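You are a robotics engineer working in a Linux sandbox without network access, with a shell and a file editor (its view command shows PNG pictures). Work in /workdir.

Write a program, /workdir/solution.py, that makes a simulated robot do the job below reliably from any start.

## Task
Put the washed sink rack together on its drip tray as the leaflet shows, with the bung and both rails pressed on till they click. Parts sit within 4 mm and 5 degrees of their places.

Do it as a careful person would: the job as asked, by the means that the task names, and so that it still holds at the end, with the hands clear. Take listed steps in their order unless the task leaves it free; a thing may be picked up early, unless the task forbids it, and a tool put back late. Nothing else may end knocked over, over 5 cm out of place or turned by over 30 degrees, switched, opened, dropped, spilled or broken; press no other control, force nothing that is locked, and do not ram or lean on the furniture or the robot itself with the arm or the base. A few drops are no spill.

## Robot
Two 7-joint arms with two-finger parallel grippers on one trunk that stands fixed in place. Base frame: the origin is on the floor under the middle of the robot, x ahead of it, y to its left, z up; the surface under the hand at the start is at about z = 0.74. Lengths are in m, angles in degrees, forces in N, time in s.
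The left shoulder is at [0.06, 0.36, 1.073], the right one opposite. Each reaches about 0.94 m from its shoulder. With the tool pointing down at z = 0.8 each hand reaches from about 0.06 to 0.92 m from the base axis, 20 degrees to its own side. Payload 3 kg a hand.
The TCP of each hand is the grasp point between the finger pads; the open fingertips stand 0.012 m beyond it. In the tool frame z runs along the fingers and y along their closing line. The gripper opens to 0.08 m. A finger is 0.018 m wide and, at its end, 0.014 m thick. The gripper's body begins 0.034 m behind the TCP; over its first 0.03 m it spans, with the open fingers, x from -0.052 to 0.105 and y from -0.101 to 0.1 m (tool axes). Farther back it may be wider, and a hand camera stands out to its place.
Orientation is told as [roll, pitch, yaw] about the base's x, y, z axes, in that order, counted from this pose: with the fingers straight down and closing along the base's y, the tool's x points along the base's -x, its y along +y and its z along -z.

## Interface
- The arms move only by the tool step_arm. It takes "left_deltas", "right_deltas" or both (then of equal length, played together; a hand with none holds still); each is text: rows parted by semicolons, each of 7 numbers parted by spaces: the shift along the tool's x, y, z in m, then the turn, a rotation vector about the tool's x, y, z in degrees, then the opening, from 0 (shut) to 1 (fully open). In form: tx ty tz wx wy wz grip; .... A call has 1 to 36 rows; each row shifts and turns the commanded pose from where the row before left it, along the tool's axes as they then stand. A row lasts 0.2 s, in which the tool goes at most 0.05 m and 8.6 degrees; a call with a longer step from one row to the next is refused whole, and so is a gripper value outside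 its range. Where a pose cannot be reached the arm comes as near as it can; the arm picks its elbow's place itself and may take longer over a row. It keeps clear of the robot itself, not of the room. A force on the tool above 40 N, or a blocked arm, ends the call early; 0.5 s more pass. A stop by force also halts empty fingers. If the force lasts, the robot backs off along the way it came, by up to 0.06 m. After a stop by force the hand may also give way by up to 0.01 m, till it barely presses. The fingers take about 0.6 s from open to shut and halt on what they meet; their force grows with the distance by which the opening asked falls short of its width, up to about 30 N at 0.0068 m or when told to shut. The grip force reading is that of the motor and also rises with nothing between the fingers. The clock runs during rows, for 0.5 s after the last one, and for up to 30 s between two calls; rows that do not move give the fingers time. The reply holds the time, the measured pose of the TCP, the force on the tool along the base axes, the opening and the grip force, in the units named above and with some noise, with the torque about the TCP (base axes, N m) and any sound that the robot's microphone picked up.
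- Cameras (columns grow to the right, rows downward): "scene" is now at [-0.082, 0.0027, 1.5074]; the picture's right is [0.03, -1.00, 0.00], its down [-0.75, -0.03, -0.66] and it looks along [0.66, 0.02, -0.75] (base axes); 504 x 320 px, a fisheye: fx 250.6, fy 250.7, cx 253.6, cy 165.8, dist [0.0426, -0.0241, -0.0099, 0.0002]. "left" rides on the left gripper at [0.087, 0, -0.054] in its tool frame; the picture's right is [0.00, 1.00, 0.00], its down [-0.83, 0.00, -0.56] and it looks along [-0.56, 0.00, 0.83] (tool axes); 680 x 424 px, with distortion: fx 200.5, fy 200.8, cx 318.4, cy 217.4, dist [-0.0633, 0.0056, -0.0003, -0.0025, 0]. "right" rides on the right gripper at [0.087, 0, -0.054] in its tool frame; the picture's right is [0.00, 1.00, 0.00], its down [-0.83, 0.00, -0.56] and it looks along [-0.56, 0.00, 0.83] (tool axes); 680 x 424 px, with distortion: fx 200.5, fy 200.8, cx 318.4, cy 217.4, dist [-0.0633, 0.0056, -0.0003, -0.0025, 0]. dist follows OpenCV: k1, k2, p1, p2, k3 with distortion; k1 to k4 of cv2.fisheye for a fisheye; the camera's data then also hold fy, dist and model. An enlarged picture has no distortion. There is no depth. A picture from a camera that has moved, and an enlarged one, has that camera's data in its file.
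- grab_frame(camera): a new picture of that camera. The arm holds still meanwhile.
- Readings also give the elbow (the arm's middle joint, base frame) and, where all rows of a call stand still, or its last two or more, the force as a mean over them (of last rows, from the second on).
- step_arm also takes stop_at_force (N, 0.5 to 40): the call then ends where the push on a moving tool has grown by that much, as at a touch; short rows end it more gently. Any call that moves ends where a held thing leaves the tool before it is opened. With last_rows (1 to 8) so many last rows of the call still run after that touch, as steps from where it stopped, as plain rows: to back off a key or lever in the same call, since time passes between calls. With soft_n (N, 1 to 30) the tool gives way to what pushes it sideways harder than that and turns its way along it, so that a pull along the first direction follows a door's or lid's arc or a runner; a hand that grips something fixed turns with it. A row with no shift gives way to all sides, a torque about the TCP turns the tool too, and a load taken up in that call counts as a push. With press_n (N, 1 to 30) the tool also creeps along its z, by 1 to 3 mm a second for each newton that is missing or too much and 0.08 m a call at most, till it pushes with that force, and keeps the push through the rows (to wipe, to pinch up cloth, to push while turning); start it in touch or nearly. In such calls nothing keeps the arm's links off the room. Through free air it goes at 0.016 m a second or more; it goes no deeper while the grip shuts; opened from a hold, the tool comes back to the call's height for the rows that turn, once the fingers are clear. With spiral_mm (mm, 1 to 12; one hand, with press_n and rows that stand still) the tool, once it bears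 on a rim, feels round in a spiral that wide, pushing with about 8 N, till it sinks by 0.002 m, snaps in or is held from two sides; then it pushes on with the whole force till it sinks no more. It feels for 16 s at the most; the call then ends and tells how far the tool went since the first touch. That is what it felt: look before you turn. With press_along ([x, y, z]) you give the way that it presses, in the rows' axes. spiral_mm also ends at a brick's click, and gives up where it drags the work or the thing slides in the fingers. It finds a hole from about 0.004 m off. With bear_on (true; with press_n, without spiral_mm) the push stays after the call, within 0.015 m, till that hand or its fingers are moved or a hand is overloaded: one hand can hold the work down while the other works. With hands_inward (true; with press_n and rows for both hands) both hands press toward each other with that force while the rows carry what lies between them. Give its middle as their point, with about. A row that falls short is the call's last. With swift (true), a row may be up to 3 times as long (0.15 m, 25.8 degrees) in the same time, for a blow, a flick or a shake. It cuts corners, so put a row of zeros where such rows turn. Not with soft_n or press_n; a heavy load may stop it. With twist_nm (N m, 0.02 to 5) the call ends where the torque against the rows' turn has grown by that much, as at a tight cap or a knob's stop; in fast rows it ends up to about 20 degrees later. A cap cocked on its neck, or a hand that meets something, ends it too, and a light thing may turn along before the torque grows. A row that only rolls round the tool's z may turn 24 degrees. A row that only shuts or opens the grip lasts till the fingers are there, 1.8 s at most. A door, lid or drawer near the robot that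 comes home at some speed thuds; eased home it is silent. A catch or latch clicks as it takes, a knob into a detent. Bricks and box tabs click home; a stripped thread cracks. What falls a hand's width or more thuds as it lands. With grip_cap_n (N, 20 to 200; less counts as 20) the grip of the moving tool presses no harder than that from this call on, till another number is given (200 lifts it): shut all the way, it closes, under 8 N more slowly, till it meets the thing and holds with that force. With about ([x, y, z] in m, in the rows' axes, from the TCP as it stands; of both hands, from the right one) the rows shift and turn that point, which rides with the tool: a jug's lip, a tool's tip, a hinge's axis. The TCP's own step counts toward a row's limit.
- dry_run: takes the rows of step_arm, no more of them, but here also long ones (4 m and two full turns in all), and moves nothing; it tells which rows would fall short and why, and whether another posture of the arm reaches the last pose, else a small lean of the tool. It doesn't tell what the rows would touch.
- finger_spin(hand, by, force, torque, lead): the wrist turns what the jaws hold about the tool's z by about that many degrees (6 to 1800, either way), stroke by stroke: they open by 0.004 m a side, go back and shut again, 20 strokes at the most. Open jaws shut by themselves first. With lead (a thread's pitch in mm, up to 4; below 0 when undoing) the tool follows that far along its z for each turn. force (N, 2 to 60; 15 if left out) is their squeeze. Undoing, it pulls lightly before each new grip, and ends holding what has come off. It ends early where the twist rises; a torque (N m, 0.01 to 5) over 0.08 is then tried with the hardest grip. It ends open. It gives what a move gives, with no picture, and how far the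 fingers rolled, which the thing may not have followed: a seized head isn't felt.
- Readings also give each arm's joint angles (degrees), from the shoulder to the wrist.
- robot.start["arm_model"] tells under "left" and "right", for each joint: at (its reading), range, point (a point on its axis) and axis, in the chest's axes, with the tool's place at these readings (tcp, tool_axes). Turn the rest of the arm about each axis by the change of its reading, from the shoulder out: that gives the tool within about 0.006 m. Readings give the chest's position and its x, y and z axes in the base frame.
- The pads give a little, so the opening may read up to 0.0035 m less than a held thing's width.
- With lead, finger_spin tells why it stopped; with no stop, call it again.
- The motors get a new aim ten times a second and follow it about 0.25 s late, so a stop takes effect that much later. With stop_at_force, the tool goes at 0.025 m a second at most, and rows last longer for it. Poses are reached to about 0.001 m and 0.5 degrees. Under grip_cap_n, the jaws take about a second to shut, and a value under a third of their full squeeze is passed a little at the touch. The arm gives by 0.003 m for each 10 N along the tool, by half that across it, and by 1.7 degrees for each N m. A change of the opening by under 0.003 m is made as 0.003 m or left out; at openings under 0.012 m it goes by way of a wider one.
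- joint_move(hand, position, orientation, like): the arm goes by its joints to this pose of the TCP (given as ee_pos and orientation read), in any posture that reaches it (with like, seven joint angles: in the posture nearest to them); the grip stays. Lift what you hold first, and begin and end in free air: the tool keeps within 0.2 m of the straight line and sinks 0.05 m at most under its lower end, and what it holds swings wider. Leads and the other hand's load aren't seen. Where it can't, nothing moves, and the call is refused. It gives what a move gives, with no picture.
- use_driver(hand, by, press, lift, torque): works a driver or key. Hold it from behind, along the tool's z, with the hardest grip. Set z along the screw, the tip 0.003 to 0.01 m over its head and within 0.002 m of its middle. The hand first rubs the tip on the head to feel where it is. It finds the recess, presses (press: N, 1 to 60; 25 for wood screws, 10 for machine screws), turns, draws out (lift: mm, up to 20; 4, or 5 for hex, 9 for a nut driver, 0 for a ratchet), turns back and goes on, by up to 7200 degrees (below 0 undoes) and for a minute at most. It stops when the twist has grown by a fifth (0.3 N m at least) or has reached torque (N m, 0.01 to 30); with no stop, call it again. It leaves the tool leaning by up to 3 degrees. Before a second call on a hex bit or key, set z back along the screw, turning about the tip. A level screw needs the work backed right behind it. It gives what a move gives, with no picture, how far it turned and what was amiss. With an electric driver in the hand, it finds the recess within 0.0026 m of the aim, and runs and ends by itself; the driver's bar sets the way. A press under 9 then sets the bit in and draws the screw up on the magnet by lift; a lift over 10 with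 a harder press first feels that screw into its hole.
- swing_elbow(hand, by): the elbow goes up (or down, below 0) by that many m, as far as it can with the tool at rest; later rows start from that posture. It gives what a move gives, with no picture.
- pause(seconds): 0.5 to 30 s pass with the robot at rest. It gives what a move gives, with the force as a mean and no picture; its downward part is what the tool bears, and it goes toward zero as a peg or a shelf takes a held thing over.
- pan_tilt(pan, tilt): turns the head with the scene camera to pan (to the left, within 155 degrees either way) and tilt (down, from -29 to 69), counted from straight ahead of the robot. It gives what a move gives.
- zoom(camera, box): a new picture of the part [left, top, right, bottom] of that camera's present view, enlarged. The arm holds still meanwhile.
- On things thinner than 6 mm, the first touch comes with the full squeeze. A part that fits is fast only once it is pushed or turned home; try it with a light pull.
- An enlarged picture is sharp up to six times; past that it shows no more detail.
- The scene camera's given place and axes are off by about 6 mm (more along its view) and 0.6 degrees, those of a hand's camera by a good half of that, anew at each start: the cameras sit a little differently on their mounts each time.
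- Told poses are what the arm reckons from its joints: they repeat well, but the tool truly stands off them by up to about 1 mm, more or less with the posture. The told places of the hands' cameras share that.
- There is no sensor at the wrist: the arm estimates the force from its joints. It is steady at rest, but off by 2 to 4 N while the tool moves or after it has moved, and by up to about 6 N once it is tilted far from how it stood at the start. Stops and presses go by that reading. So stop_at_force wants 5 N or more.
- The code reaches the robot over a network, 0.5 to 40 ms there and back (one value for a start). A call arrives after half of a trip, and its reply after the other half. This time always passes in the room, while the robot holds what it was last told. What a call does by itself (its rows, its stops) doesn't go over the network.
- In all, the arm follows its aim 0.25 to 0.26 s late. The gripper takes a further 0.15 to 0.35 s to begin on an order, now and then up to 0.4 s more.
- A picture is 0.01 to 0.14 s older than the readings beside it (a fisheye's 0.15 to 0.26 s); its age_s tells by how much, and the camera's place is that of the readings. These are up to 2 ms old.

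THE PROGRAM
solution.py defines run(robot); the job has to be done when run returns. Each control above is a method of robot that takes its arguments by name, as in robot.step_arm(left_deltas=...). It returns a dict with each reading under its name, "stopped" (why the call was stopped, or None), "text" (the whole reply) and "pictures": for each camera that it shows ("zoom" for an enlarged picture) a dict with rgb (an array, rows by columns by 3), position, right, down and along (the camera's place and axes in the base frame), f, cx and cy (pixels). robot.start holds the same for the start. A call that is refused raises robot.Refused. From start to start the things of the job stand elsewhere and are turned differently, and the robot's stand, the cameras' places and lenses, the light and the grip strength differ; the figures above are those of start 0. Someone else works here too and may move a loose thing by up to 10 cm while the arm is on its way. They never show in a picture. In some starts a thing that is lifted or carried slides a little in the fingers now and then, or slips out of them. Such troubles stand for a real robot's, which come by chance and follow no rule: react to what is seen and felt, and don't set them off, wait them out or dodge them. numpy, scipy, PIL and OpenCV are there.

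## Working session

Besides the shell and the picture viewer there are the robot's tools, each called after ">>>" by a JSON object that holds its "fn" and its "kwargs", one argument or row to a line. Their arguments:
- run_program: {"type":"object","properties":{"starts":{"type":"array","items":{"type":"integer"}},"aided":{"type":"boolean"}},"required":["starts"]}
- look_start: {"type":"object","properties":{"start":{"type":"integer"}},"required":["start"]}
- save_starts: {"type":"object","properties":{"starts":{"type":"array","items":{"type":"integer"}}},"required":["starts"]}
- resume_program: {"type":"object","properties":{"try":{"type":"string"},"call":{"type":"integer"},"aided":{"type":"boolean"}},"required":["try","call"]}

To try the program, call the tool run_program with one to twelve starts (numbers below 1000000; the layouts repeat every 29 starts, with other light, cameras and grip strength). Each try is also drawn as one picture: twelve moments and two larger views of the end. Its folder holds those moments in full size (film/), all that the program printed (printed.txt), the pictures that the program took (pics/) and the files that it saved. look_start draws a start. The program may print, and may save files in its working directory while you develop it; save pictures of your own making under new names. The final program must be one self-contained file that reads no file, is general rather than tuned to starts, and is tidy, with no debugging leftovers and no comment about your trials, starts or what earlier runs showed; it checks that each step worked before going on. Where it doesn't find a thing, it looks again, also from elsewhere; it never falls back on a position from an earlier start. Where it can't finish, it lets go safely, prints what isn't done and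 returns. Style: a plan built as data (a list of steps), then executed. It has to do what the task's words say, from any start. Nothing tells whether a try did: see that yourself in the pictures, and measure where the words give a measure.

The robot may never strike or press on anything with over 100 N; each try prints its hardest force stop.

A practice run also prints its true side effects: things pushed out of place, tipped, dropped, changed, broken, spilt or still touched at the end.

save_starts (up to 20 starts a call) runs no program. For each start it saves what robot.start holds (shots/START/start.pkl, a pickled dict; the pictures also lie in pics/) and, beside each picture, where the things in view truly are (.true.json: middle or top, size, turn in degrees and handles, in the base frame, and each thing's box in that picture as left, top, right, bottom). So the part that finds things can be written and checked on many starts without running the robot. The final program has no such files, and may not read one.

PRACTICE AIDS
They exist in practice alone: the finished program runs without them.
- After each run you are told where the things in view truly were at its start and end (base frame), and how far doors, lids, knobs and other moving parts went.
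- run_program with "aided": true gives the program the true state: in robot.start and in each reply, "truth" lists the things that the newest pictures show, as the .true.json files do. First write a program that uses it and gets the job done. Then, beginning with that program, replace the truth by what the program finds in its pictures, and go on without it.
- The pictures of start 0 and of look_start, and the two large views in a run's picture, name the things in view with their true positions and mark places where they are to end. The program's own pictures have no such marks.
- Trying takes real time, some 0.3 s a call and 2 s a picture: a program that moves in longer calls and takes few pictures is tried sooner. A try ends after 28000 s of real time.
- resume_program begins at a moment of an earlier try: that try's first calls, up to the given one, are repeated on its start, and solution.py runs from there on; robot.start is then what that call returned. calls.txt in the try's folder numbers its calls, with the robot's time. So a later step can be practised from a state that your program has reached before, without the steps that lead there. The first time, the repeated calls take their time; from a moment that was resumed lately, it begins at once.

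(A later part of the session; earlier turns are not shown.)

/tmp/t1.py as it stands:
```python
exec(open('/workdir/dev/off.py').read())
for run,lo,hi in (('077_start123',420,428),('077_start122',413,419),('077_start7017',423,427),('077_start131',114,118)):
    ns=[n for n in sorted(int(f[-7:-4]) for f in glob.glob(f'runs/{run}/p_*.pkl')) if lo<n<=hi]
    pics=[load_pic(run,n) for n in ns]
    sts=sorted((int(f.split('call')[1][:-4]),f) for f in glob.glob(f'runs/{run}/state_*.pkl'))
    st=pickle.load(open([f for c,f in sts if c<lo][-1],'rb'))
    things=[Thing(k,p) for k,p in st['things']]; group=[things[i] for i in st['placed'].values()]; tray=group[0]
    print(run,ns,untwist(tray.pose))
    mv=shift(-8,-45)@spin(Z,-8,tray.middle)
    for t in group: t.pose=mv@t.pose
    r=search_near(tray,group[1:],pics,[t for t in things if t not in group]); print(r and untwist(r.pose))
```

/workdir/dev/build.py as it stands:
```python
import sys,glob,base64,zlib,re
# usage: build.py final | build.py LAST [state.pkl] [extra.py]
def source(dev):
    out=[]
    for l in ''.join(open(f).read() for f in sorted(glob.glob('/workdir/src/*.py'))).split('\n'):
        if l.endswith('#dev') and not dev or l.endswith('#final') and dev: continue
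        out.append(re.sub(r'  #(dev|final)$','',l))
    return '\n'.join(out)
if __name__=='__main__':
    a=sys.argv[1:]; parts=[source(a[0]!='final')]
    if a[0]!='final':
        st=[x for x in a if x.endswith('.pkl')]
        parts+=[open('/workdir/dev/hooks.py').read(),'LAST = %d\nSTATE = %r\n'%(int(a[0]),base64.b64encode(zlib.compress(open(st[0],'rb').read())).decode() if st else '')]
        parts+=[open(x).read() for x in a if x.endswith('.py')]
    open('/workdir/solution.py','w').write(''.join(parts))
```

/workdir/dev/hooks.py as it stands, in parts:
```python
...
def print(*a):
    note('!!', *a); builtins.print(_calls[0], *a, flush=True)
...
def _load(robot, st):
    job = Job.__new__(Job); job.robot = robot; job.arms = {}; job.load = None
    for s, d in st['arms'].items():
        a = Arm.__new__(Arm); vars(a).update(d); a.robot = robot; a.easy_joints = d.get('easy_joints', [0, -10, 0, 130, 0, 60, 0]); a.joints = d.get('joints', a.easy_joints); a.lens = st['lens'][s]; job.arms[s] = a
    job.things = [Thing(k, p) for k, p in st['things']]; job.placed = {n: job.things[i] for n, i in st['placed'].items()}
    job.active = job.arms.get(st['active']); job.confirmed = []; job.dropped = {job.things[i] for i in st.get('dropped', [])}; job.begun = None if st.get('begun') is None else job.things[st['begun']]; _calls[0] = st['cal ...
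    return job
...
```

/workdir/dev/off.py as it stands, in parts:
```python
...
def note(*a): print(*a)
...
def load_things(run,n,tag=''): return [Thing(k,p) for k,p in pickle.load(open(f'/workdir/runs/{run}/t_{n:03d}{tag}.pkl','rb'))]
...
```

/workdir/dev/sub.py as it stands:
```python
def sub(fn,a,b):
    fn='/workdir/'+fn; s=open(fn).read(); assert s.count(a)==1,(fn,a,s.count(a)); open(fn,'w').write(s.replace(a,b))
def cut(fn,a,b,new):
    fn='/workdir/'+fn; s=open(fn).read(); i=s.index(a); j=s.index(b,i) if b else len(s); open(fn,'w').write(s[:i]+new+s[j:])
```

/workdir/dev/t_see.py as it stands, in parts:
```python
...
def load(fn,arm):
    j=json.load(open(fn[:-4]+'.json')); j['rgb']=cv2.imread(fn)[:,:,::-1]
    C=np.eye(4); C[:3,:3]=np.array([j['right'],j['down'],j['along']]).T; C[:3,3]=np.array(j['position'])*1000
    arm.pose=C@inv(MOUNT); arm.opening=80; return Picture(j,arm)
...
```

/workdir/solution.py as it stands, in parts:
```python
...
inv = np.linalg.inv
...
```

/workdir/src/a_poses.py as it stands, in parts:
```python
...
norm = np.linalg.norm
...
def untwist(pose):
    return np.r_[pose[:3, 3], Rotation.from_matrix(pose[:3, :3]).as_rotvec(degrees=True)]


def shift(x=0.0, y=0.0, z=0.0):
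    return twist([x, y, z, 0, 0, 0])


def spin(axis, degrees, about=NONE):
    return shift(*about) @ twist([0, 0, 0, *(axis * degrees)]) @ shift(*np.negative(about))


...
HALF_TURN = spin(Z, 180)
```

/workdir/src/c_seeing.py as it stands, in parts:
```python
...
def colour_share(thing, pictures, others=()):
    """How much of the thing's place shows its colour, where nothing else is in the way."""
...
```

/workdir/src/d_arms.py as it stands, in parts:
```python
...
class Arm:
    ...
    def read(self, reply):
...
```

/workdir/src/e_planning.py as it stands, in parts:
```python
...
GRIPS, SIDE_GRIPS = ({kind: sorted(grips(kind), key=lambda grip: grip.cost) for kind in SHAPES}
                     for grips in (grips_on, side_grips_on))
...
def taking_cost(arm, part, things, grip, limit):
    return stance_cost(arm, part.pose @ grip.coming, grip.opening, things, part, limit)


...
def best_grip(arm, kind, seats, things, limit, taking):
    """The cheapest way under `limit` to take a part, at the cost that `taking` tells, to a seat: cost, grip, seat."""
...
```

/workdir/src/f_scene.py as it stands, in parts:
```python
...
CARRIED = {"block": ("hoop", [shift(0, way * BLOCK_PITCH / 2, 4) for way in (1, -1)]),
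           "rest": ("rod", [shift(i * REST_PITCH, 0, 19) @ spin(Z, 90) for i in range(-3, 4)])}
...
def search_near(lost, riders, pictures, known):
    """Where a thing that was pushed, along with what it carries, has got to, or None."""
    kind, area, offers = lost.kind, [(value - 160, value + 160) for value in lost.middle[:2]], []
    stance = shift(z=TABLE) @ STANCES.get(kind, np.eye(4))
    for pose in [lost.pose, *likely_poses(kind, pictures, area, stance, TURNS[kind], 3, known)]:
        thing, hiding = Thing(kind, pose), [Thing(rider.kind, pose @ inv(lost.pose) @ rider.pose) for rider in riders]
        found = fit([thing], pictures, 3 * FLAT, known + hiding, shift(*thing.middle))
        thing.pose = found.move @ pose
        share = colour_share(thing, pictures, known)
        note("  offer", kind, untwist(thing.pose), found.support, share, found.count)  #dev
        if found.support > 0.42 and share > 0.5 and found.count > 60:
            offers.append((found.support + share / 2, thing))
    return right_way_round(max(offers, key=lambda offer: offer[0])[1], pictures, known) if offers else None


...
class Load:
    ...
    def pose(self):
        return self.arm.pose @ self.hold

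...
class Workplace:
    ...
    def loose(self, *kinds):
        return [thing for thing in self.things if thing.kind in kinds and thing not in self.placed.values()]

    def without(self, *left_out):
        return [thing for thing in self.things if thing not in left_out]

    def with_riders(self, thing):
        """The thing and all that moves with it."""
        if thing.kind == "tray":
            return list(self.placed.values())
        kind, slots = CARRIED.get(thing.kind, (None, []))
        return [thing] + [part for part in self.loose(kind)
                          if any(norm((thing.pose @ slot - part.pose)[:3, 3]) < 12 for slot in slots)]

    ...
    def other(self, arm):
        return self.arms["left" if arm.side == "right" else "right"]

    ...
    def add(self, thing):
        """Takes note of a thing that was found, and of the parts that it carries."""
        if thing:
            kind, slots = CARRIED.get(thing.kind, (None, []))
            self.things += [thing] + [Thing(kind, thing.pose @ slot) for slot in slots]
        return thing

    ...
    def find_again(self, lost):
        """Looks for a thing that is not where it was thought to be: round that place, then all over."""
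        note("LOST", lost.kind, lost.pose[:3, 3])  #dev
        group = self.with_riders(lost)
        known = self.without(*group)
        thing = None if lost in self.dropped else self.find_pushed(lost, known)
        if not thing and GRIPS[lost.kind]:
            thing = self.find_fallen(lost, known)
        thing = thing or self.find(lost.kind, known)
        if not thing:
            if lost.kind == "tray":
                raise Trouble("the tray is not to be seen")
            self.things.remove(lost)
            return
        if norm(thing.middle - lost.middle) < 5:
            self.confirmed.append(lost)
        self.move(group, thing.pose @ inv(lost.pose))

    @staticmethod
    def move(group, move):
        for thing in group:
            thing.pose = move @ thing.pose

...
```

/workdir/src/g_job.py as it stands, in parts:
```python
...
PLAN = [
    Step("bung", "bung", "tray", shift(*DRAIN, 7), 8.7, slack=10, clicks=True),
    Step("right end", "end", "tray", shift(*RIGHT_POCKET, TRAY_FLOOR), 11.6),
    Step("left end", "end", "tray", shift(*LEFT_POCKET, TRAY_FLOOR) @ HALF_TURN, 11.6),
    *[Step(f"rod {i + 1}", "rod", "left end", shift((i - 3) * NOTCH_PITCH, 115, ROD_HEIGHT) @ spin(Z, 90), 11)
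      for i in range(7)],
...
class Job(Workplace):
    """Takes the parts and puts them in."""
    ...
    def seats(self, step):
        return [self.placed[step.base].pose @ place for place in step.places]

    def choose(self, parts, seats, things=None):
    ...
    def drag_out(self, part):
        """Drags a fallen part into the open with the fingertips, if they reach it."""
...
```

```bash
cd /workdir && python3 - <<'E'
exec(open('/workdir/dev/sub.py').read())
sub('src/f_scene.py','''        thing.pose = found.move @ pose
        share = colour_share(thing, pictures, known)
        note("  offer"''','''        thing.pose = found.move @ pose
        share = colour_share(thing, pictures, known + hiding)
        note("  offer"''')
sub('src/f_scene.py','''        if norm(thing.middle - lost.middle) < 5:
''','''        if lost.kind in CARRIED and thing.pose[:3, 0] @ lost.pose[:3, 0] < 0:
            thing.pose = thing.pose @ HALF_TURN
        if norm(thing.middle - lost.middle) < 5:
''')
E
python3 /tmp/t1.py 2>&1 | cut -c1-150 | grep -v flips | head -12
cat > /tmp/g.py <<'E'

_gdo = Job.do
def _g_do(job, step):
    if step.name == 'bung':
        for kind in ('rail', 'bung'):
            part = job.loose(kind)[0]; note('before', part.middle)
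            job.drag_out(part); note('after', part.middle); job.find_again(part); note('found', part.middle)
        holder = job.loose('holder')[0]; true = holder.pose; holder.pose = shift(0, 0, -45) @ true
        job.drag_out(holder); note('early touch: moved', (holder.pose - true)[:3, 3]); holder.pose = true
        for kind in ('rest', 'block'):
            t = job.loose(kind)[0]; note('true', kind, untwist(t.pose), [r.middle for r in job.with_riders(t)[1:3]])
            job.move(job.with_riders(t), shift(-30, 25) @ spin(Z, 10, t.middle)); job.find_again(t)
            note('now', kind, untwist(t.pose), [r.middle for r in job.with_riders(t)[1:3]])
    _gdo(job, step)
Job.do = _g_do
E
python3 dev/build.py 1 /tmp/g.py
```

```text
077_start123 [426, 428] [775.07 100.56 740.93  -0.    -0.    -0.3 ]
  offer tray [769.14  57.36 740.93  -0.    -0.    -3.9 ] 0.10056082347366885 0.64832336 961
  offer tray [775.59  99.89 740.    -0.    -0.    -0.12] 0.6591448795376018 0.8190975 1104
  offer tray [775.58  99.91 740.    -0.    -0.    -0.11] 0.6391662252888669 0.8817179 1124
  offer tray [775.53 100.25 740.    -0.     0.   179.93] 0.4310176439720353 0.6458193 826
[775.58  99.91 740.    -0.    -0.    -0.11]
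077_start122 [417, 419] [777.72 102.51 740.8    0.     0.     0.14]
  offer tray [777.25  60.07 740.8    0.     0.     0.08] 0.2769271255035283 0.39177996 1002
  offer tray [777.28 100.07 740.     0.    -0.     0.1 ] 0.6649633522414466 0.68267864 1119
  offer tray [777.27 100.08 740.     0.    -0.     0.11] 0.675051642800822 0.72670543 997
  offer tray [ 777.29  100.22  740.      0.      0.   -179.87] 0.43331631874278026 0.48194125 842
[777.27 100.08 740.     0.    -0.     0.11]
```

>>> {"fn": "run_program", "kwargs": {
  "starts": [7002,7011],
  "aided": true
}}

```text
start 7002: the program ran to its end; ended at 449 s after 139 calls; force stops 0; side effects: none; picture: runs/078_start7002/film.png
truly, at the start (base frame, m): rack end middle [0.741, -0.121, 0.77], turned -87.0 degrees; rack end middle [0.787, -0.18, 0.77], turned 97.0 degrees; rack rod middle [0.716, 0.456, 0.759], turned 173.0 degrees; rack rod middle [0.748, 0.452, 0.759], turned 173.0 degrees; rack rod middle [0.779, 0.448, 0.759], turned 173.0 degrees; rack rod middle [0.811, 0.444, 0.759], turned 173.0 degrees; rack rod middle [0.843, 0.439, 0.759], turned 173.0 degrees; rack rod middle [0.874, 0.435, 0.759], turned 173.0 degrees; rack rod middle [0.906, 0.431, 0.759], turned 173.0 degrees; plate hoop middle [0.83, -0.281, 0.778], turned -70.0 degrees; plate hoop middle [0.844, -0.319, 0.778], turned -70.0 degrees; chopstick holder middle [0.718, -0.252, 0.785], turned -98.0 degrees; cross divider middle [0.597, -0.261, 0.792], turned -78.0 degrees; drain bung middle [0.585, -0.151, 0.752], turned -70.0 degrees; clamp rail middle [0.568, 0.225, 0.747], turned -10.0 degrees; clamp rail middle [0.569, 0.003, 0.747], turned 10.0 degrees
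truly, at the end (base frame, m): rack end middle [0.741, -0.121, 0.77], turned -87.0 degrees; rack end middle [0.787, -0.18, 0.77], turned 97.0 degrees; rack rod middle [0.716, 0.456, 0.759], turned 173.0 degrees; rack rod middle [0.748, 0.452, 0.759], turned 173.0 degrees; rack rod middle [0.779, 0.448, 0.759], turned 173.0 degrees; rack rod middle [0.811, 0.444, 0.759], turned 173.0 degrees; rack rod middle [0.843, 0.439, 0.759], turned 173.0 degrees; rack rod middle [0.874, 0.435, 0.759], turned 173.0 degrees; rack rod middle [0.906, 0.431, 0.759], turned 173.0 degrees; plate hoop middle [0.83, -0.281, 0.778], turned -70.0 degrees; plate hoop middle [0.844, -0.319, 0.778], turned -70.0 degrees; chopstick holder middle [0.719, -0.251, 0.785], turned -98.0 degrees; cross divider middle [0.591, -0.46, 0.793], turned -78.0 degrees; drain bung middle [0.585, -0.17, 0.753], turned -18.0 degrees; clamp rail middle [0.568, 0.225, 0.747], turned -10.0 degrees; clamp rail middle [0.571, 0.002, 0.747], turned 10.0 degrees
103 bung: no hand can get at the bung
108 bung: no hand can get at the bung
113 bung: no hand can get at the bung
118 bung: no hand can get at the bung
123 bung: no hand can get at the bung
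128 bung: no hand can get at the bung
134 bung: no hand can get at the bung
139 bung: no hand can get at the bung
139 Traceback (most recent call last):
  File "solution.py", line 2280, in run
    _dump(job, i); note('==', PLAN[i].name); job.do(PLAN[i])
                                             ~~~~~~^^^^^^^^^
  File "solution.py", line 2301, in _g_do
    _gdo(job, step)
    ~~~~^^^^^^^^^^^
  File "solution.py", line 2200, in do
    raise Trouble(f"the {step.name} failed {MISHAPS} times")
<run_path>.Trouble: the bung failed 8 times

139 real 423 placed 0

start 7011: the program ran to its end; ended at 230 s after 89 calls; force stops 2, the hardest at 40 N; side effects: none; picture: runs/078_start7011/film.png
truly, at the start (base frame, m): rack end middle [0.777, -0.124, 0.77], turned -97.0 degrees; rack end middle [0.781, -0.187, 0.77], turned 90.0 degrees; rack rod middle [0.724, 0.422, 0.759], turned -155.0 degrees; rack rod middle [0.753, 0.435, 0.759], turned -155.0 degrees; rack rod middle [0.782, 0.449, 0.759], turned -155.0 degrees; rack rod middle [0.811, 0.463, 0.759], turned -155.0 degrees; rack rod middle [0.84, 0.477, 0.759], turned -155.0 degrees; rack rod middle [0.869, 0.49, 0.759], turned -155.0 degrees; rack rod middle [0.898, 0.504, 0.759], turned -155.0 degrees; plate hoop middle [0.84, -0.309, 0.778], turned -116.0 degrees; plate hoop middle [0.822, -0.345, 0.778], turned -116.0 degrees; chopstick holder middle [0.669, -0.249, 0.785], turned -84.0 degrees; cross divider middle [0.639, -0.334, 0.792], turned -84.0 degrees; drain bung middle [0.641, -0.133, 0.752], turned -85.0 degrees; clamp rail middle [0.612, 0.29, 0.747], turned -10.0 degrees; clamp rail middle [0.609, 0.039, 0.747], turned -1.0 degrees
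truly, at the end (base frame, m): rack end middle [0.777, -0.124, 0.77], turned -97.0 degrees; rack end middle [0.781, -0.187, 0.77], turned 90.0 degrees; rack rod middle [0.724, 0.422, 0.759], turned -155.0 degrees; rack rod middle [0.753, 0.435, 0.759], turned -155.0 degrees; rack rod middle [0.782, 0.449, 0.759], turned -155.0 degrees; rack rod middle [0.811, 0.463, 0.759], turned -155.0 degrees; rack rod middle [0.84, 0.477, 0.759], turned -155.0 degrees; rack rod middle [0.869, 0.49, 0.759], turned -155.0 degrees; rack rod middle [0.898, 0.504, 0.759], turned -155.0 degrees; plate hoop middle [0.84, -0.309, 0.778], turned -116.0 degrees; plate hoop middle [0.822, -0.345, 0.778], turned -116.0 degrees; chopstick holder middle [0.67, -0.248, 0.785], turned -84.0 degrees; cross divider middle [0.639, -0.334, 0.792], turned -84.0 degrees; drain bung middle [0.715, -0.037, 0.76], turned -62.0 degrees; clamp rail middle [0.612, 0.29, 0.747], turned -10.0 degrees; clamp rail middle [0.611, 0.025, 0.747], turned -1.0 degrees
89 real 183 placed 1
```

```bash
cd /workdir && for d in runs/078_*; do echo $d; grep -E "STOPPED|LOST|drag|!!|before |after|found|early|true|now|offer (rest|block)" $d/notes.txt | grep -v "before take" | cut -c1-170; done
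```

```text
runs/078_start7002
22 before [568.1   3.  747. ]
22 drag rail [566.1   0.2 754. ] [ 21.7 -12.5   0. ] 0.01 left [-90.  -0.   0.   0.]
31 after [589.7  -9.5 747. ]
31 LOST rail [589.7  -9.5 740. ]
36 found [570.6   1.6 747. ]
36 before [ 584.7 -151.6  752.3]
36 drag bung [ 584.7 -151.6  764.5] [ 25.  -43.3   0. ] 6.09 left [-60.  -0. -15.   0.]
45 after [ 609.7 -194.9  752.3]
45 LOST bung [ 609.7 -194.9  740. ]
66 found [ 584.4 -169.7  753.7]
66 drag holder [ 716.8 -273.7  784.2] [-25.  -43.3   0. ] 0.01 right [120.   0.   0.  -0.]
71 early touch: moved [  0.   0. -45.]
71 true rest [810.4 443.1 740.    0.    0.  172.4] [array([905.6, 430.4, 759. ]), array([873.8, 434.6, 759. ])]
71 LOST rest [780.4 468.1 740. ]
76   offer rest [ 773.7  459.6  740.    -0.    -0.  -178.1] 0.25 0.17 512
76   offer rest [810.1 443.  740.    0.    0.  172.5] 0.7 0.99 594
76   offer rest [842.  438.8 740.    0.    0.  172.5] 0.62 0.89 590
76   offer rest [810.1 443.  740.    0.    0.  172.5] 0.74 0.99 552
76 now rest [810.1 443.  740.    0.    0.  172.5] [array([905.3, 430.5, 759. ]), array([873.6, 434.7, 759. ])]
76 true block [ 836.6 -300.3  740.    -0.    -0.    19.6] [array([ 829.9, -281.5,  777.6]), array([ 843.4, -319.2,  777.6])]
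76 LOST block [ 806.6 -275.3  740. ]
82   offer block [ 807.  -280.1  740.    -0.    -0.    30.4] 0.15 0.39 221
82   offer block [ 836.6 -300.   740.    -0.    -0.    19.8] 0.82 0.88 219
82   offer block [ 852.2 -294.3  740.     0.    -0.    19.9] 0.4 0.82 213
82   offer block [ 819.3 -306.2  740.    -0.     0.    19.8] 0.37 0.75 213
82 now block [ 836.6 -300.   740.    -0.    -0.    19.8] [array([ 829.8, -281.2,  777.5]), array([ 843.4, -318.8,  777.5])]
99 LOST bung [ 583.3 -158.9  747.9]
103 !! bung: no hand can get at the bung
104 LOST bung [ 583.4 -159.1  747.9]
108 !! bung: no hand can get at the bung
109 LOST bung [ 583.7 -159.1  747.9]
113 !! bung: no hand can get at the bung
114 LOST bung [ 583.5 -159.   747.9]
118 !! bung: no hand can get at the bung
119 LOST bung [ 583.6 -159.1  747.9]
123 !! bung: no hand can get at the bung
124 LOST bung [ 583.5 -159.2  747.9]
128 !! bung: no hand can get at the bung
130 LOST bung [ 583.5 -159.2  747.9]
134 !! bung: no hand can get at the bung
135 LOST bung [ 583.5 -159.1  747.9]
139 !! bung: no hand can get at the bung
139 !! Traceback (most recent call last):
139 !! real 423 placed 0
runs/078_start7011
22 before [608.2  38.8 747. ]
22 drag rail [605.7  36.4 754. ] [ -0. -25.   0.] 0.01 left [-90.  -0.   0.   0.]
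30 after [608.2  13.8 747. ]
30 LOST rail [608.2  13.8 740. ]
36 found [610.3  24.5 747. ]
36 before [ 640.4 -133.5  752.3]
36 drag bung [ 640.4 -133.5  764.5] [-25.  -43.3   0. ] 1.52 left [-90.  -0. -15.   0.]
45 after [ 615.4 -176.8  752.3]
45 LOST bung [ 615.4 -176.8  740. ]
50 found [ 642.7 -134.4  752.2]
50 drag holder [ 672.7 -270.5  784.2] [ 43.3 -25.    0. ] 3.75 right [90.  0. -0.  0.]
56 early touch: moved [  0.   0. -45.]
56 true rest [810.2 461.9 740.    0.    0.   25.3] [array([723.4, 420.9, 759. ]), array([752.4, 434.6, 759. ])]
56 LOST rest [780.2 486.9 740. ]
61   offer rest [782.4 490.6 740.    0.    0.   36.7] 0.13 0.09 573
61   offer rest [810.1 462.1 740.   -0.   -0.   25.4] 0.74 0.98 597
61   offer rest [839.  475.7 740.   -0.    0.   25.3] 0.71 0.88 573
61   offer rest [781.2 448.3 740.   -0.   -0.   25.4] 0.66 0.86 589
61 now rest [810.1 462.1 740.   -0.   -0.   25.4] [array([723.4, 420.9, 759. ]), array([752.3, 434.6, 759. ])]
61 true block [ 830.6 -327.8  740.     0.     0.   154.1] [array([ 821.9, -345.7,  777.6]), array([ 839.4, -309.8,  777.6])]
61 LOST block [ 800.6 -302.8  740. ]
66   offer block [ 801.4 -299.8  740.     0.     0.   161. ] 0.23 0.46 237
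66   offer block [ 830.6 -327.5  740.    -0.    -0.   154.1] 0.81 0.92 261
66   offer block [ 844.5 -334.3  740.    -0.    -0.   154.1] 0.41 0.75 265
66   offer block [ 827.6 -326.1  740.     0.    -0.   154.1] 0.53 0.83 252
66 now block [ 830.6 -327.5  740.    -0.    -0.   154.1] [array([ 821.9, -345.5,  777.6]), array([ 839.3, -309.6,  777.6])]
89 after [-0.  -0.1  0.2 -0.   0.   0. ] 0.84 85
89 !! real 183 placed 1
```

```bash
cd /workdir && sed -n '/^36 before/,/^108 /p' runs/078_start7002/notes.txt | grep -v -E "sees|offer (rest|block)|true|now" | cut -c1-190 | head -50; ls runs/078_start7002/t_* | tail -5; awk '$1>=23 && $1<=56' runs/078_start7011/track.txt | cut -c1-190
```

```text
36 before [ 584.7 -151.6  752.3]
36 drag bung [ 584.7 -151.6  764.5] [ 25.  -43.3   0. ] 6.09 left [-60.  -0. -15.   0.]
45 after [ 609.7 -194.9  752.3]
45 LOST bung [ 609.7 -194.9  740. ]
50   offer bung [ 610.4 -194.5  740.    -0.    -0.    -0. ] 0.16 0.0 190
50   offer bung [ 585.2 -173.4  740.    -0.    -0.     0. ] 0.31 1.0 186
50   offer bung [ 579.8 -167.3  740.     0.    -0.    -0. ] 0.16 0.87 190
50   offer bung [ 587.4 -185.7  740.     0.    -0.     0. ] 0.21 0.47 175
54   offer bung [ 610.1 -194.5  740.    -0.    -0.    -0. ] 0.13 0.0 372
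54   offer bung [ 584.9 -173.1  740.    -0.    -0.     0. ] 0.32 1.0 354
54   offer bung [ 579.6 -165.9  740.    -0.     0.    -0. ] 0.17 0.82 357
54   offer bung [ 576.9 -175.9  740.    -0.     0.    -0. ] 0.12 0.72 334
60 rack [-0.3  1.  -0. ] 0.08 [774.1 100.4] 0.72 1738
60   fallen bung [ 584.1 -169.8  753.1] [ 0.1 -0.9  0.5] [77. 58. 54. 54. 53. 60.] 0.61
66   fallen bung [ 584.4 -169.7  753.6] [ 0.1 -0.9  0.5] [95. 72. 64. 64. 65. 69.] 0.6
66   pinned [ 584.4 -169.7  753.7] [ 0.1 -0.9  0.5]
66 found [ 584.4 -169.7  753.7]
66 drag holder [ 716.8 -273.7  784.2] [-25.  -43.3   0. ] 0.01 right [120.   0.   0.  -0.]
71 early touch: moved [  0.   0. -45.]
71 LOST rest [780.4 468.1 740. ]
76 LOST block [ 806.6 -275.3  740. ]
82 make room divider 25.0 25.0 0.02
82 take divider right 0.0 [  0.   0. 100.] [12.1 -0.  -0.   0. ] [12.1 -0.  -0.   0. ]
87 before take [ 0.3 -0.   0.4 -0.  -0.   0.9] 0.75 206
90 gripped 3.2 [ 0.2 -0.9  0.5 -0.1 -0.1 -0.3] [ 0.1 -1.7 -1. ]
93 in hand [ 0.1  0.1 -0.9  0.   0.2  0.3] 0.8 161
96 down [-0.1 -0.1  0.9] [-1.6 -0.2  4.6]
99 LOST bung [ 583.3 -158.9  747.9]
103   offer bung [ 583.4 -159.1  747.9    9.1  -91.9  153.6] 0.61 1.0 201
103   offer bung [ 584.5 -172.8  740.    -0.     0.     0. ] 0.36 1.0 189
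103   offer bung [ 584.6 -162.8  740.     0.    -0.    -0. ] 0.21 0.79 190
103   offer bung [ 574.6 -166.2  740.     0.     0.    -0. ] 0.21 0.62 189
103 !! bung: no hand can get at the bung
104 LOST bung [ 583.4 -159.1  747.9]
108   offer bung [ 583.7 -159.1  747.9    8.9  -91.8  153.4] 0.65 1.0 201
runs/078_start7002/t_066.pkl
runs/078_start7002/t_084.pkl
runs/078_start7002/t_086.pkl
runs/078_start7002/t_087.pkl
runs/078_start7002/t_093h.pkl
23 left [0. 0. 0.] [-0.5  0.1  0.1] [ 0.1 -0.1 -0.2] 0.0 [-2.7  1.2  1. ] {} False
24 left [-162.1 -212.1 -118.4] [-1.   0.8 -0.6] [-0.1  0.1 -0.2] 0.0 [-1.5  0.8  0.2] {} False
25 left [  0.   0. -60.] [-0.8  0.6 -1.3] [-0.1  0.1 -0.1] 0.0 [-2.7  0.4  1.9] {'stop_at_force': 10} False
26 left [  0.   0. -20.] [ 0.1  0.3 12.8] [ 0.   0.1 -0.1] 0.0 [-2.3 -0.2  0.8] {'stop_at_force': 7} True
27 left [ 0.  0. -5.] [0.1 0.4 4.9] [-0.1 -0.1 -0.2] 0.0 [-5.   0.8 10.8] {} False
28 left [  0. -25.   0.] [ 1.8 11.4  5.1] [-0.  -0.1 -0.1] 0.0 [-2.1  0.5  1.1] {'stop_at_force': 20} True
29 left [ 0.  0. 40.] [-0.4  0.  -0.9] [ 0.  0. -0.] 0.0 [-1.4 -0.3  0.6] {} False
30 left [0. 0. 0.] [-0.4  0.  -1. ] [ 0.  0. -0.] 49.6 [-1.4 -0.3  0.6] {} False
31 left [-127.5  447.2  213.1] [-0.8  0.3 -1.2] [-0.1 -0.1 -0.2] 49.6 [-1.2  0.   0.9] {} False
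32 right [130.  482.8 -76.8] [2.7 0.4 1.5] [-0.1 -0.2 -0.4] 79.9 [ 0.5 -0.1 -0.1] {} False
33 right [-2.7 -0.4 -1.5] [-0.  -0.6  0. ] [ 0.4 -0.1  0.1] 79.9 [-0.3 -0.4 -0.5] {} False
35 right [-0.7  2.7  0. ] [-0.6  0.1 -0.2] [0.2 0.2 0. ] 79.9 [-0.2  0.2 -0.6] {} False
37 right [-129.3 -485.5   76.8] [ 0.4 -0.9 -1.5] [0.4 0.  0.4] 79.9 [-0.2  0.8 -0.6] {} False
38 left [0. 0. 0.] [-0.8  0.2 -1.2] [-0.1 -0.1 -0.2] 0.0 [-2.7  0.3  0.6] {} False
39 left [ 155.2 -603.5 -176.2] [-0.3 -0.4 -0.4] [-0.1 -0.   0.1] 0.0 [-3.2  0.2  1.3] {} False
40 left [  0.   0. -60.] [ 0.3 -0.3 -0. ] [-0.1 -0.   0.1] 0.0 [-0.8  0.   0.6] {'stop_at_force': 10} False
41 left [  5.2   0.  -19.3] [-3.4 -0.9 15. ] [-0.1  0.1  0.1] 0.0 [-0.9  0.6 -0.2] {'stop_at_force': 7} True
42 left [ 0.  0. -5.] [ 0.3 -0.7  5. ] [-0.3 -0.1  0.1] 0.0 [-2.7  1.6  6.1] {} False
43 left [-25.  -43.3   0. ] [18.4 30.4  5. ] [ 0.  -0.2  0.1] 8.5 [-2.7 -0.2  0.7] {'stop_at_force': 20} True
44 left [ 0.  0. 40.] [ 0.2 -0.3  0.4] [-0.1 -0.   0. ] 0.0 [-2.4  0.6 -0.5] {} False
45 left [0. 0. 0.] [ 0.2 -0.3  0.4] [-0.1 -0.   0. ] 50.3 [-2.4  0.6 -0.5] {} False
46 left [-149.8  616.4  200.7] [ 0.3 -0.2 -0.4] [-0.3 -0.   0.1] 50.3 [-1.   1.1 -0.2] {} False
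47 right [136.9 291.8 -76.8] [-1.6  1.   0.2] [ 0.4 -0.1  0.4] 79.9 [-0.2 -0.6  0.6] {} False
49 right [ 0.1  2.8 -0. ] [-1.7  1.   0.3] [ 0.3 -0.   0.3] 79.9 [-0.2 -0.5 -0.6] {} False
51 right [0. 0. 0.] [-1.7  1.   0.3] [ 0.3 -0.   0.3] 0.0 [-0.2 -0.4 -0.8] {} False
52 right [ 55.8 -95.  -79. ] [-0.9  1.9 -0.6] [0.4 0.1 0.4] 0.0 [ 0.2 -0.6  1. ] {} False
53 right [ 0.9 -1.9  0.6] [ 0.1 -0.  -0.4] [-0.1  0.  -0. ] 0.0 [ 0.1 -0.2 -0.2] {} False
54 right [  0.   0. -60.] [ 1.2 -0.4 37.9] [-0.1  0.  -0. ] 0.0 [-0.5 -0.4  1.1] {'stop_at_force': 10} True
55 right [ 0.  0. 40.] [-0.  -0.3 -0.5] [-0.1  0.  -0.1] 0.0 [ 0.  -0.9 -2.7] {} False
56 right [0. 0. 0.] [-0.  -0.2 -0.6] [-0.1  0.  -0.1] 49.6 [-0.1 -1.1 -2.9] {} False
```

```bash
cd /workdir && grep -n "passed its limit" runs/078_start7011/replies.txt | cut -c1-60; grep -B1 "passed its limit" runs/078_start7011/replies.txt | sed 's/left_joint.*chest axes//' | cut -c1-700 | tail -8; for d in runs/066_start122 runs/066_start123 runs/066_start131; do grep -A3 "'stop_at_force': 7}" $d/track.txt | grep "20}" | cut -c1-150; done
cat > /tmp/t2.py <<'E'
exec(open('/workdir/dev/off.py').read())
import io
exec(open('/workdir/dev/hooks.py').read().split('def _load')[1].split('def run')[0].join(['def _load','']))
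run='078_start7002'
st=pickle.load(open(glob.glob(f'runs/{run}/state_00*')[0],'rb')); job=_load(None,st)
ts=load_things(run,87); job.things=ts; job.placed={'tray':ts[0]}
for t in ts:
    if t.kind=='divider': t.pose=shift(591,-460,740)@spin(Z,12)
b=job.loose('bung')[0]; print(b.pose); seats=job.seats(PLAN[0])
print(job.choose([b],seats).cost, job.choose([b],seats,[ts[0],b]).cost)
others=job.without(b)
for arm in job.arms.values():
    costs={g:g.cost+taking_cost(arm,b,others,g,25) for g in SIDE_GRIPS['bung']}
    for g in sorted(costs,key=costs.get)[:14]:
        tk=functools.partial(meeting_cost,arm,g,job.other(arm))
        print(arm.side,round(costs[g],1),g.width,(b.pose@g.coming)[:3,2],(b.pose@g.coming)[2,3],best_grip(job.other(arm),'bung',seats,others,25,tk)[0])
E
python3 /tmp/t2.py | cut -c1-140
```

```text
56:   t: 80.2 left_ee_pos: [0.6075, 0.0228, 0.7669] left_ori
86:   t: 123.8 left_ee_pos: [0.6298, -0.1464, 0.7793] left_o
28 step_arm {'left_deltas': '11 rows', 'stop_at_force': 20}
   t: 80.2 left_ee_pos: [0.6075, 0.0228, 0.7669] left_orientation: [0.1, 0.0, -90.1] left_force: [-2.1, 0.5, 1.1] left_moment: [0.0, -0.21, 0.03] left_opening: 0.0 left_grip_force: 0.3 : [[1.0, 0.0, 0.0], [0.0, 1.0, 0.0], [0.0, 0.0, 1.0]] head pan, tilt: [18.7, 60.6] stops so far: 1, the hardest at 40 N stopped in row 9 (left hand): the force on the tool passed its limit at 40 N (the readings are from after the stop); the commanded pose is now the measured one
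--
43 step_arm {'left_deltas': '19 rows', 'stop_at_force': 20}
   t: 123.8 left_ee_pos: [0.6298, -0.1464, 0.7793] left_orientation: [15.2, 0.0, -89.9] left_force: [-2.7, -0.2, 0.7] left_moment: [0.04, -0.26, 0.01] left_opening: 0.0085 left_grip_force: 0.1 : [[1.0, 0.0, 0.0], [0.0, 1.0, 0.0], [0.0, 0.0, 1.0]] head pan, tilt: [18.7, 60.6] stops so far: 2, the hardest at 40 N stopped in row 8 (left hand): the force on the tool passed its limit at 40 N (the readings are from after the stop); the commanded pose is now the measured one
426 left [-19.1 -21.3  -0. ] [2.3 2.  5.1] [ 0.  -0.4  0.1] 0.0 [ 2.2  0.9 12.4] {'stop_at_force': 20} False
462 right [-50.   0.   0.] [3.4 0.6 5.4] [ 0.1 -0.3 -0.4] 0.0 [1.9 0.5 8.5] {'stop_at_force': 20} False
482 right [-25.   0.   0.] [3.  1.2 5.2] [ 0.2 -0.2 -0. ] 0.0 [1.8 0.9 8.2] {'stop_at_force': 20} False
502 right [-21.7 -12.5   0. ] [2.6 2.5 5.8] [ 0.6 -0.4 -0.1] 0.0 [4.  5.2 7.1] {'stop_at_force': 20} False
75 right [-50.   0.   0.] [1.3 0.7 3.7] [-1.1 -0.4 -0.2] 0.0 [-0.6 -0.2  6.7] {'stop_at_force': 20} False
478 left [-20.2  20.3   0. ] [1.1 0.6 0.1] [ 0.1 -0.3 -0.1] 0.0 [ 1.3 -0.5 -1.4] {'stop_at_force': 20} False
497 left [-20.2  20.3  -0. ] [2.2 1.3 1.3] [ 0.1 -0.2  0.1] 0.0 [ 2.7 -1.7  4.8] {'stop_at_force': 20} False
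367 left [-43.3  25.    0. ] [ 0.6 -1.7  4.7] [-0.3 -0.2 -0.1] 0.0 [ 2.  -2.1  8.5] {'stop_at_force': 20} False
410 left [-50.   0.   0.] [ 3.1 -0.1  5.1] [ 0.1 -0.2  0.1] 0.0 [2.2 0.1 6.8] {'stop_at_force': 20} False
452 left [-9.3 23.2 -0. ] [ 1.4 -1.4  4.9] [ 0.1 -0.2  0. ] 0.0 [-1.  -1.8  7.8] {'stop_at_force': 20} False
[[  -0.99   -0.06    0.09  583.28]
 [  -0.05   -0.47   -0.88 -158.95]
 [   0.09   -0.88    0.47  747.93]
 [   0.      0.      0.      1.  ]]
25.0 3.234177864029763
right 3.1 26 [ 0.13  0.05 -0.99] 760.4380998021109 25
right 4.1 26 [ 0.13  0.05 -0.99] 760.4380998021109 25
right 4.4 26 [ 0.13  0.05 -0.99] 757.4675053269817 25
right 5.4 26 [ 0.13  0.05 -0.99] 757.4675053269817 25
right 9.0 26 [ 0.17 -0.2  -0.96] 757.3899117549786 25
right 9.3 26 [ 0.17 -0.2  -0.96] 760.2829126581045 25
right 10.1 26 [ 0.17 -0.2  -0.96] 757.3899117549786 25
right 10.5 26 [ 0.17 -0.2  -0.96] 760.2829126581045 25
right inf 17.7 [ 0.99  0.05 -0.09] 747.7483563954064 9.191932248849637
right inf 17.7 [ 0.99  0.05 -0.09] 747.7483563954064 5.156296099749386
right inf 17.7 [0.98 0.17 0.14] 747.0567679472327 9.189599689437758
right inf 17.7 [0.98 0.17 0.14] 747.0567679472327 5.1578091165654865
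right inf 17.7 [0.89 0.28 0.36] 746.39304834316 9.591507185333883
right inf 17.7 [0.89 0.28 0.36] 746.39304834316 5.155301837623003
left 3.1 26 [ 0.13  0.05 -0.99] 760.4380998021109 25
left 4.4 26 [ 0.13  0.05 -0.99] 757.4675053269817 25
left 9.0 26 [ 0.17 -0.2  -0.96] 757.3899117549786 25
left 9.3 26 [ 0.17 -0.2  -0.96] 760.2829126581045 25
left inf 17.7 [ 0.99  0.05 -0.09] 747.7483563954064 9.218745383061208
left inf 17.7 [ 0.99  0.05 -0.09] 747.7483563954064 5.15073057716448
left inf 17.7 [0.98 0.17 0.14] 747.0567679472327 9.71420509275736
left inf 17.7 [0.98 0.17 0.14] 747.0567679472327 5.152696440180168
left inf 17.7 [0.89 0.28 0.36] 746.39304834316 9.244063187273802
left inf 17.7 [0.89 0.28 0.36] 746.39304834316 5.150918049389889
left inf 17.7 [0.74 0.37 0.55] 745.8024289773571 9.272329042054997
left inf 17.7 [0.74 0.37 0.55] 745.8024289773571 5.152648628464612
left inf 17.7 [0.55 0.44 0.71] 745.3251595835588 9.452566416605835
left inf 17.7 [0.55 0.44 0.71] 745.3251595835588 5.150681183583814
```

```bash
cd /workdir && python3 - <<'E'
exec(open('/workdir/dev/sub.py').read())
sub('src/f_scene.py','''        self.move(group, thing.pose @ inv(lost.pose))
''','''        self.move(group, thing.pose @ inv(lost.pose))
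        if lost.tipped:
            self.dropped.add(lost)
''')
E
python3 dev/build.py final && awk 'length>120' solution.py; grep -n "note(\|show(\|open(\|#dev" solution.py; python3 -c "exec(open('solution.py').read()); print('ok')"; cp solution.py old/solution_final_b.py; cp -r src old/src_final_b; diff old/solution_final_a.py solution.py
```

```text
ok
583a584,588
>     @property
>     def amiss(self):
>         """Enough of the model should show, and does not."""
>         return self.count > 50 and self.support < 0.34
> 
1322,1323c1327,1328
< def search_near(lost, pictures, known):
<     """Where a thing that was pushed has got to, or None."""
---
> def search_near(lost, riders, pictures, known):
>     """Where a thing that was pushed, along with what it carries, has got to, or None."""
1327,1328c1332,1333
<         thing = Thing(kind, pose)
<         found = fit([thing], pictures, 3 * FLAT, known, shift(*thing.middle))
---
>         thing, hiding = Thing(kind, pose), [Thing(rider.kind, pose @ inv(lost.pose) @ rider.pose) for rider in riders]
>         found = fit([thing], pictures, 3 * FLAT, known + hiding, shift(*thing.middle))
1330c1335
<         share = colour_share(thing, pictures, known)
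---
>         share = colour_share(thing, pictures, known + hiding)
1529,1531c1534,1536
<         pictures = self.look_round(lost.middle, (45, -40))
<         thing = search_near(lost, pictures, known)
<         return thing or search_near(lost, pictures + self.look_round(lost.middle, (95, 5)), known)
---
>         pictures, riders = self.look_round(lost.middle, (45, -40)), self.with_riders(lost)[1:]
>         thing = search_near(lost, riders, pictures, known)
>         return thing or search_near(lost, riders, pictures + self.look_round(lost.middle, (95, 5)), known)
1552c1557,1558
<         self.follow_rack(pictures, self.placed["tray"].middle, play=2)
---
>         if self.follow_rack(pictures, self.placed["tray"].middle, play=2).amiss:
>             self.find_again(self.placed["tray"])
1569a1576,1577
>             if lost.kind == "tray":
>                 raise Trouble("the tray is not to be seen")
1571a1580,1581
>         if lost.kind in CARRIED and thing.pose[:3, 0] @ lost.pose[:3, 0] < 0:
>             thing.pose = thing.pose @ HALF_TURN
1574a1585,1586
>         if lost.tipped:
>             self.dropped.add(lost)
1589c1601
<                 if found.count > 50 and found.support < 0.34:
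---
>                 if found.amiss:
1598c1610
<         """The tray lies loose, so the rack may have slid a little."""
---
>         """The tray lies loose, so the rack may have slid a little; gives its fit."""
1604a1617
>         return found
1651a1665,1667
> # A part is first lifted this far; the fingers may slide that far up some parts and still hold them.
> LIFT, GRIPPED_DEEP = 20, ("end", "holder")
> 
1744c1760
<         arm.go(shift(z=20) @ arm.aim, pace=6)
---
>         arm.go(shift(z=LIFT) @ arm.aim, pace=6)
1745a1762,1764
>         if part.kind in GRIPPED_DEEP and self.stays_behind():
>             self.stand(self.load.origin)
>             return False
1784a1804,1813
>     def stays_behind(self):
>         """Looks whether the load has slid so far on being lifted that it hangs by the very fingertips."""
>         load = self.load
>         load.part.pose = load.pose
>         picture = load.arm.look(np.r_[load.part.corners, moved(load.origin, load.part.shape.corners)])
>         tries = [(load.sag(depth), HELD) for depth in range(0, LIFT + 1, 5)]
>         found = best_fit([load.part], [picture], tries, self.things, picture.tool, margin=0.1)
>         drop = (load.part.middle - moved(found.move, load.part.middle))[2]
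>         return found.support > 0.5 and drop > SAG - 3
> 
1857a1887,1891
>         self.stand(pose)
> 
>     def stand(self, pose):
>         """Lowers the load, which hangs just over `pose`, and lets go of it."""
>         part = self.load.part
1860c1894
<         load.part.pose = pose
---
>         part.pose = pose
1935,1936c1969,1972
<             self.travel(arm, tool @ shift(z=-8))
<             arm.wipe(move)
---
>             self.travel(arm, shift(z=60) @ tool @ shift(z=-8))
>             if not arm.feel(tool @ shift(z=-8), 10, 5) or arm.pose[2, 3] < tool[2, 3] + 15:
>                 arm.wipe(move)
>                 part.pose = move @ part.pose
1938d1973
<             part.pose = move @ part.pose
```

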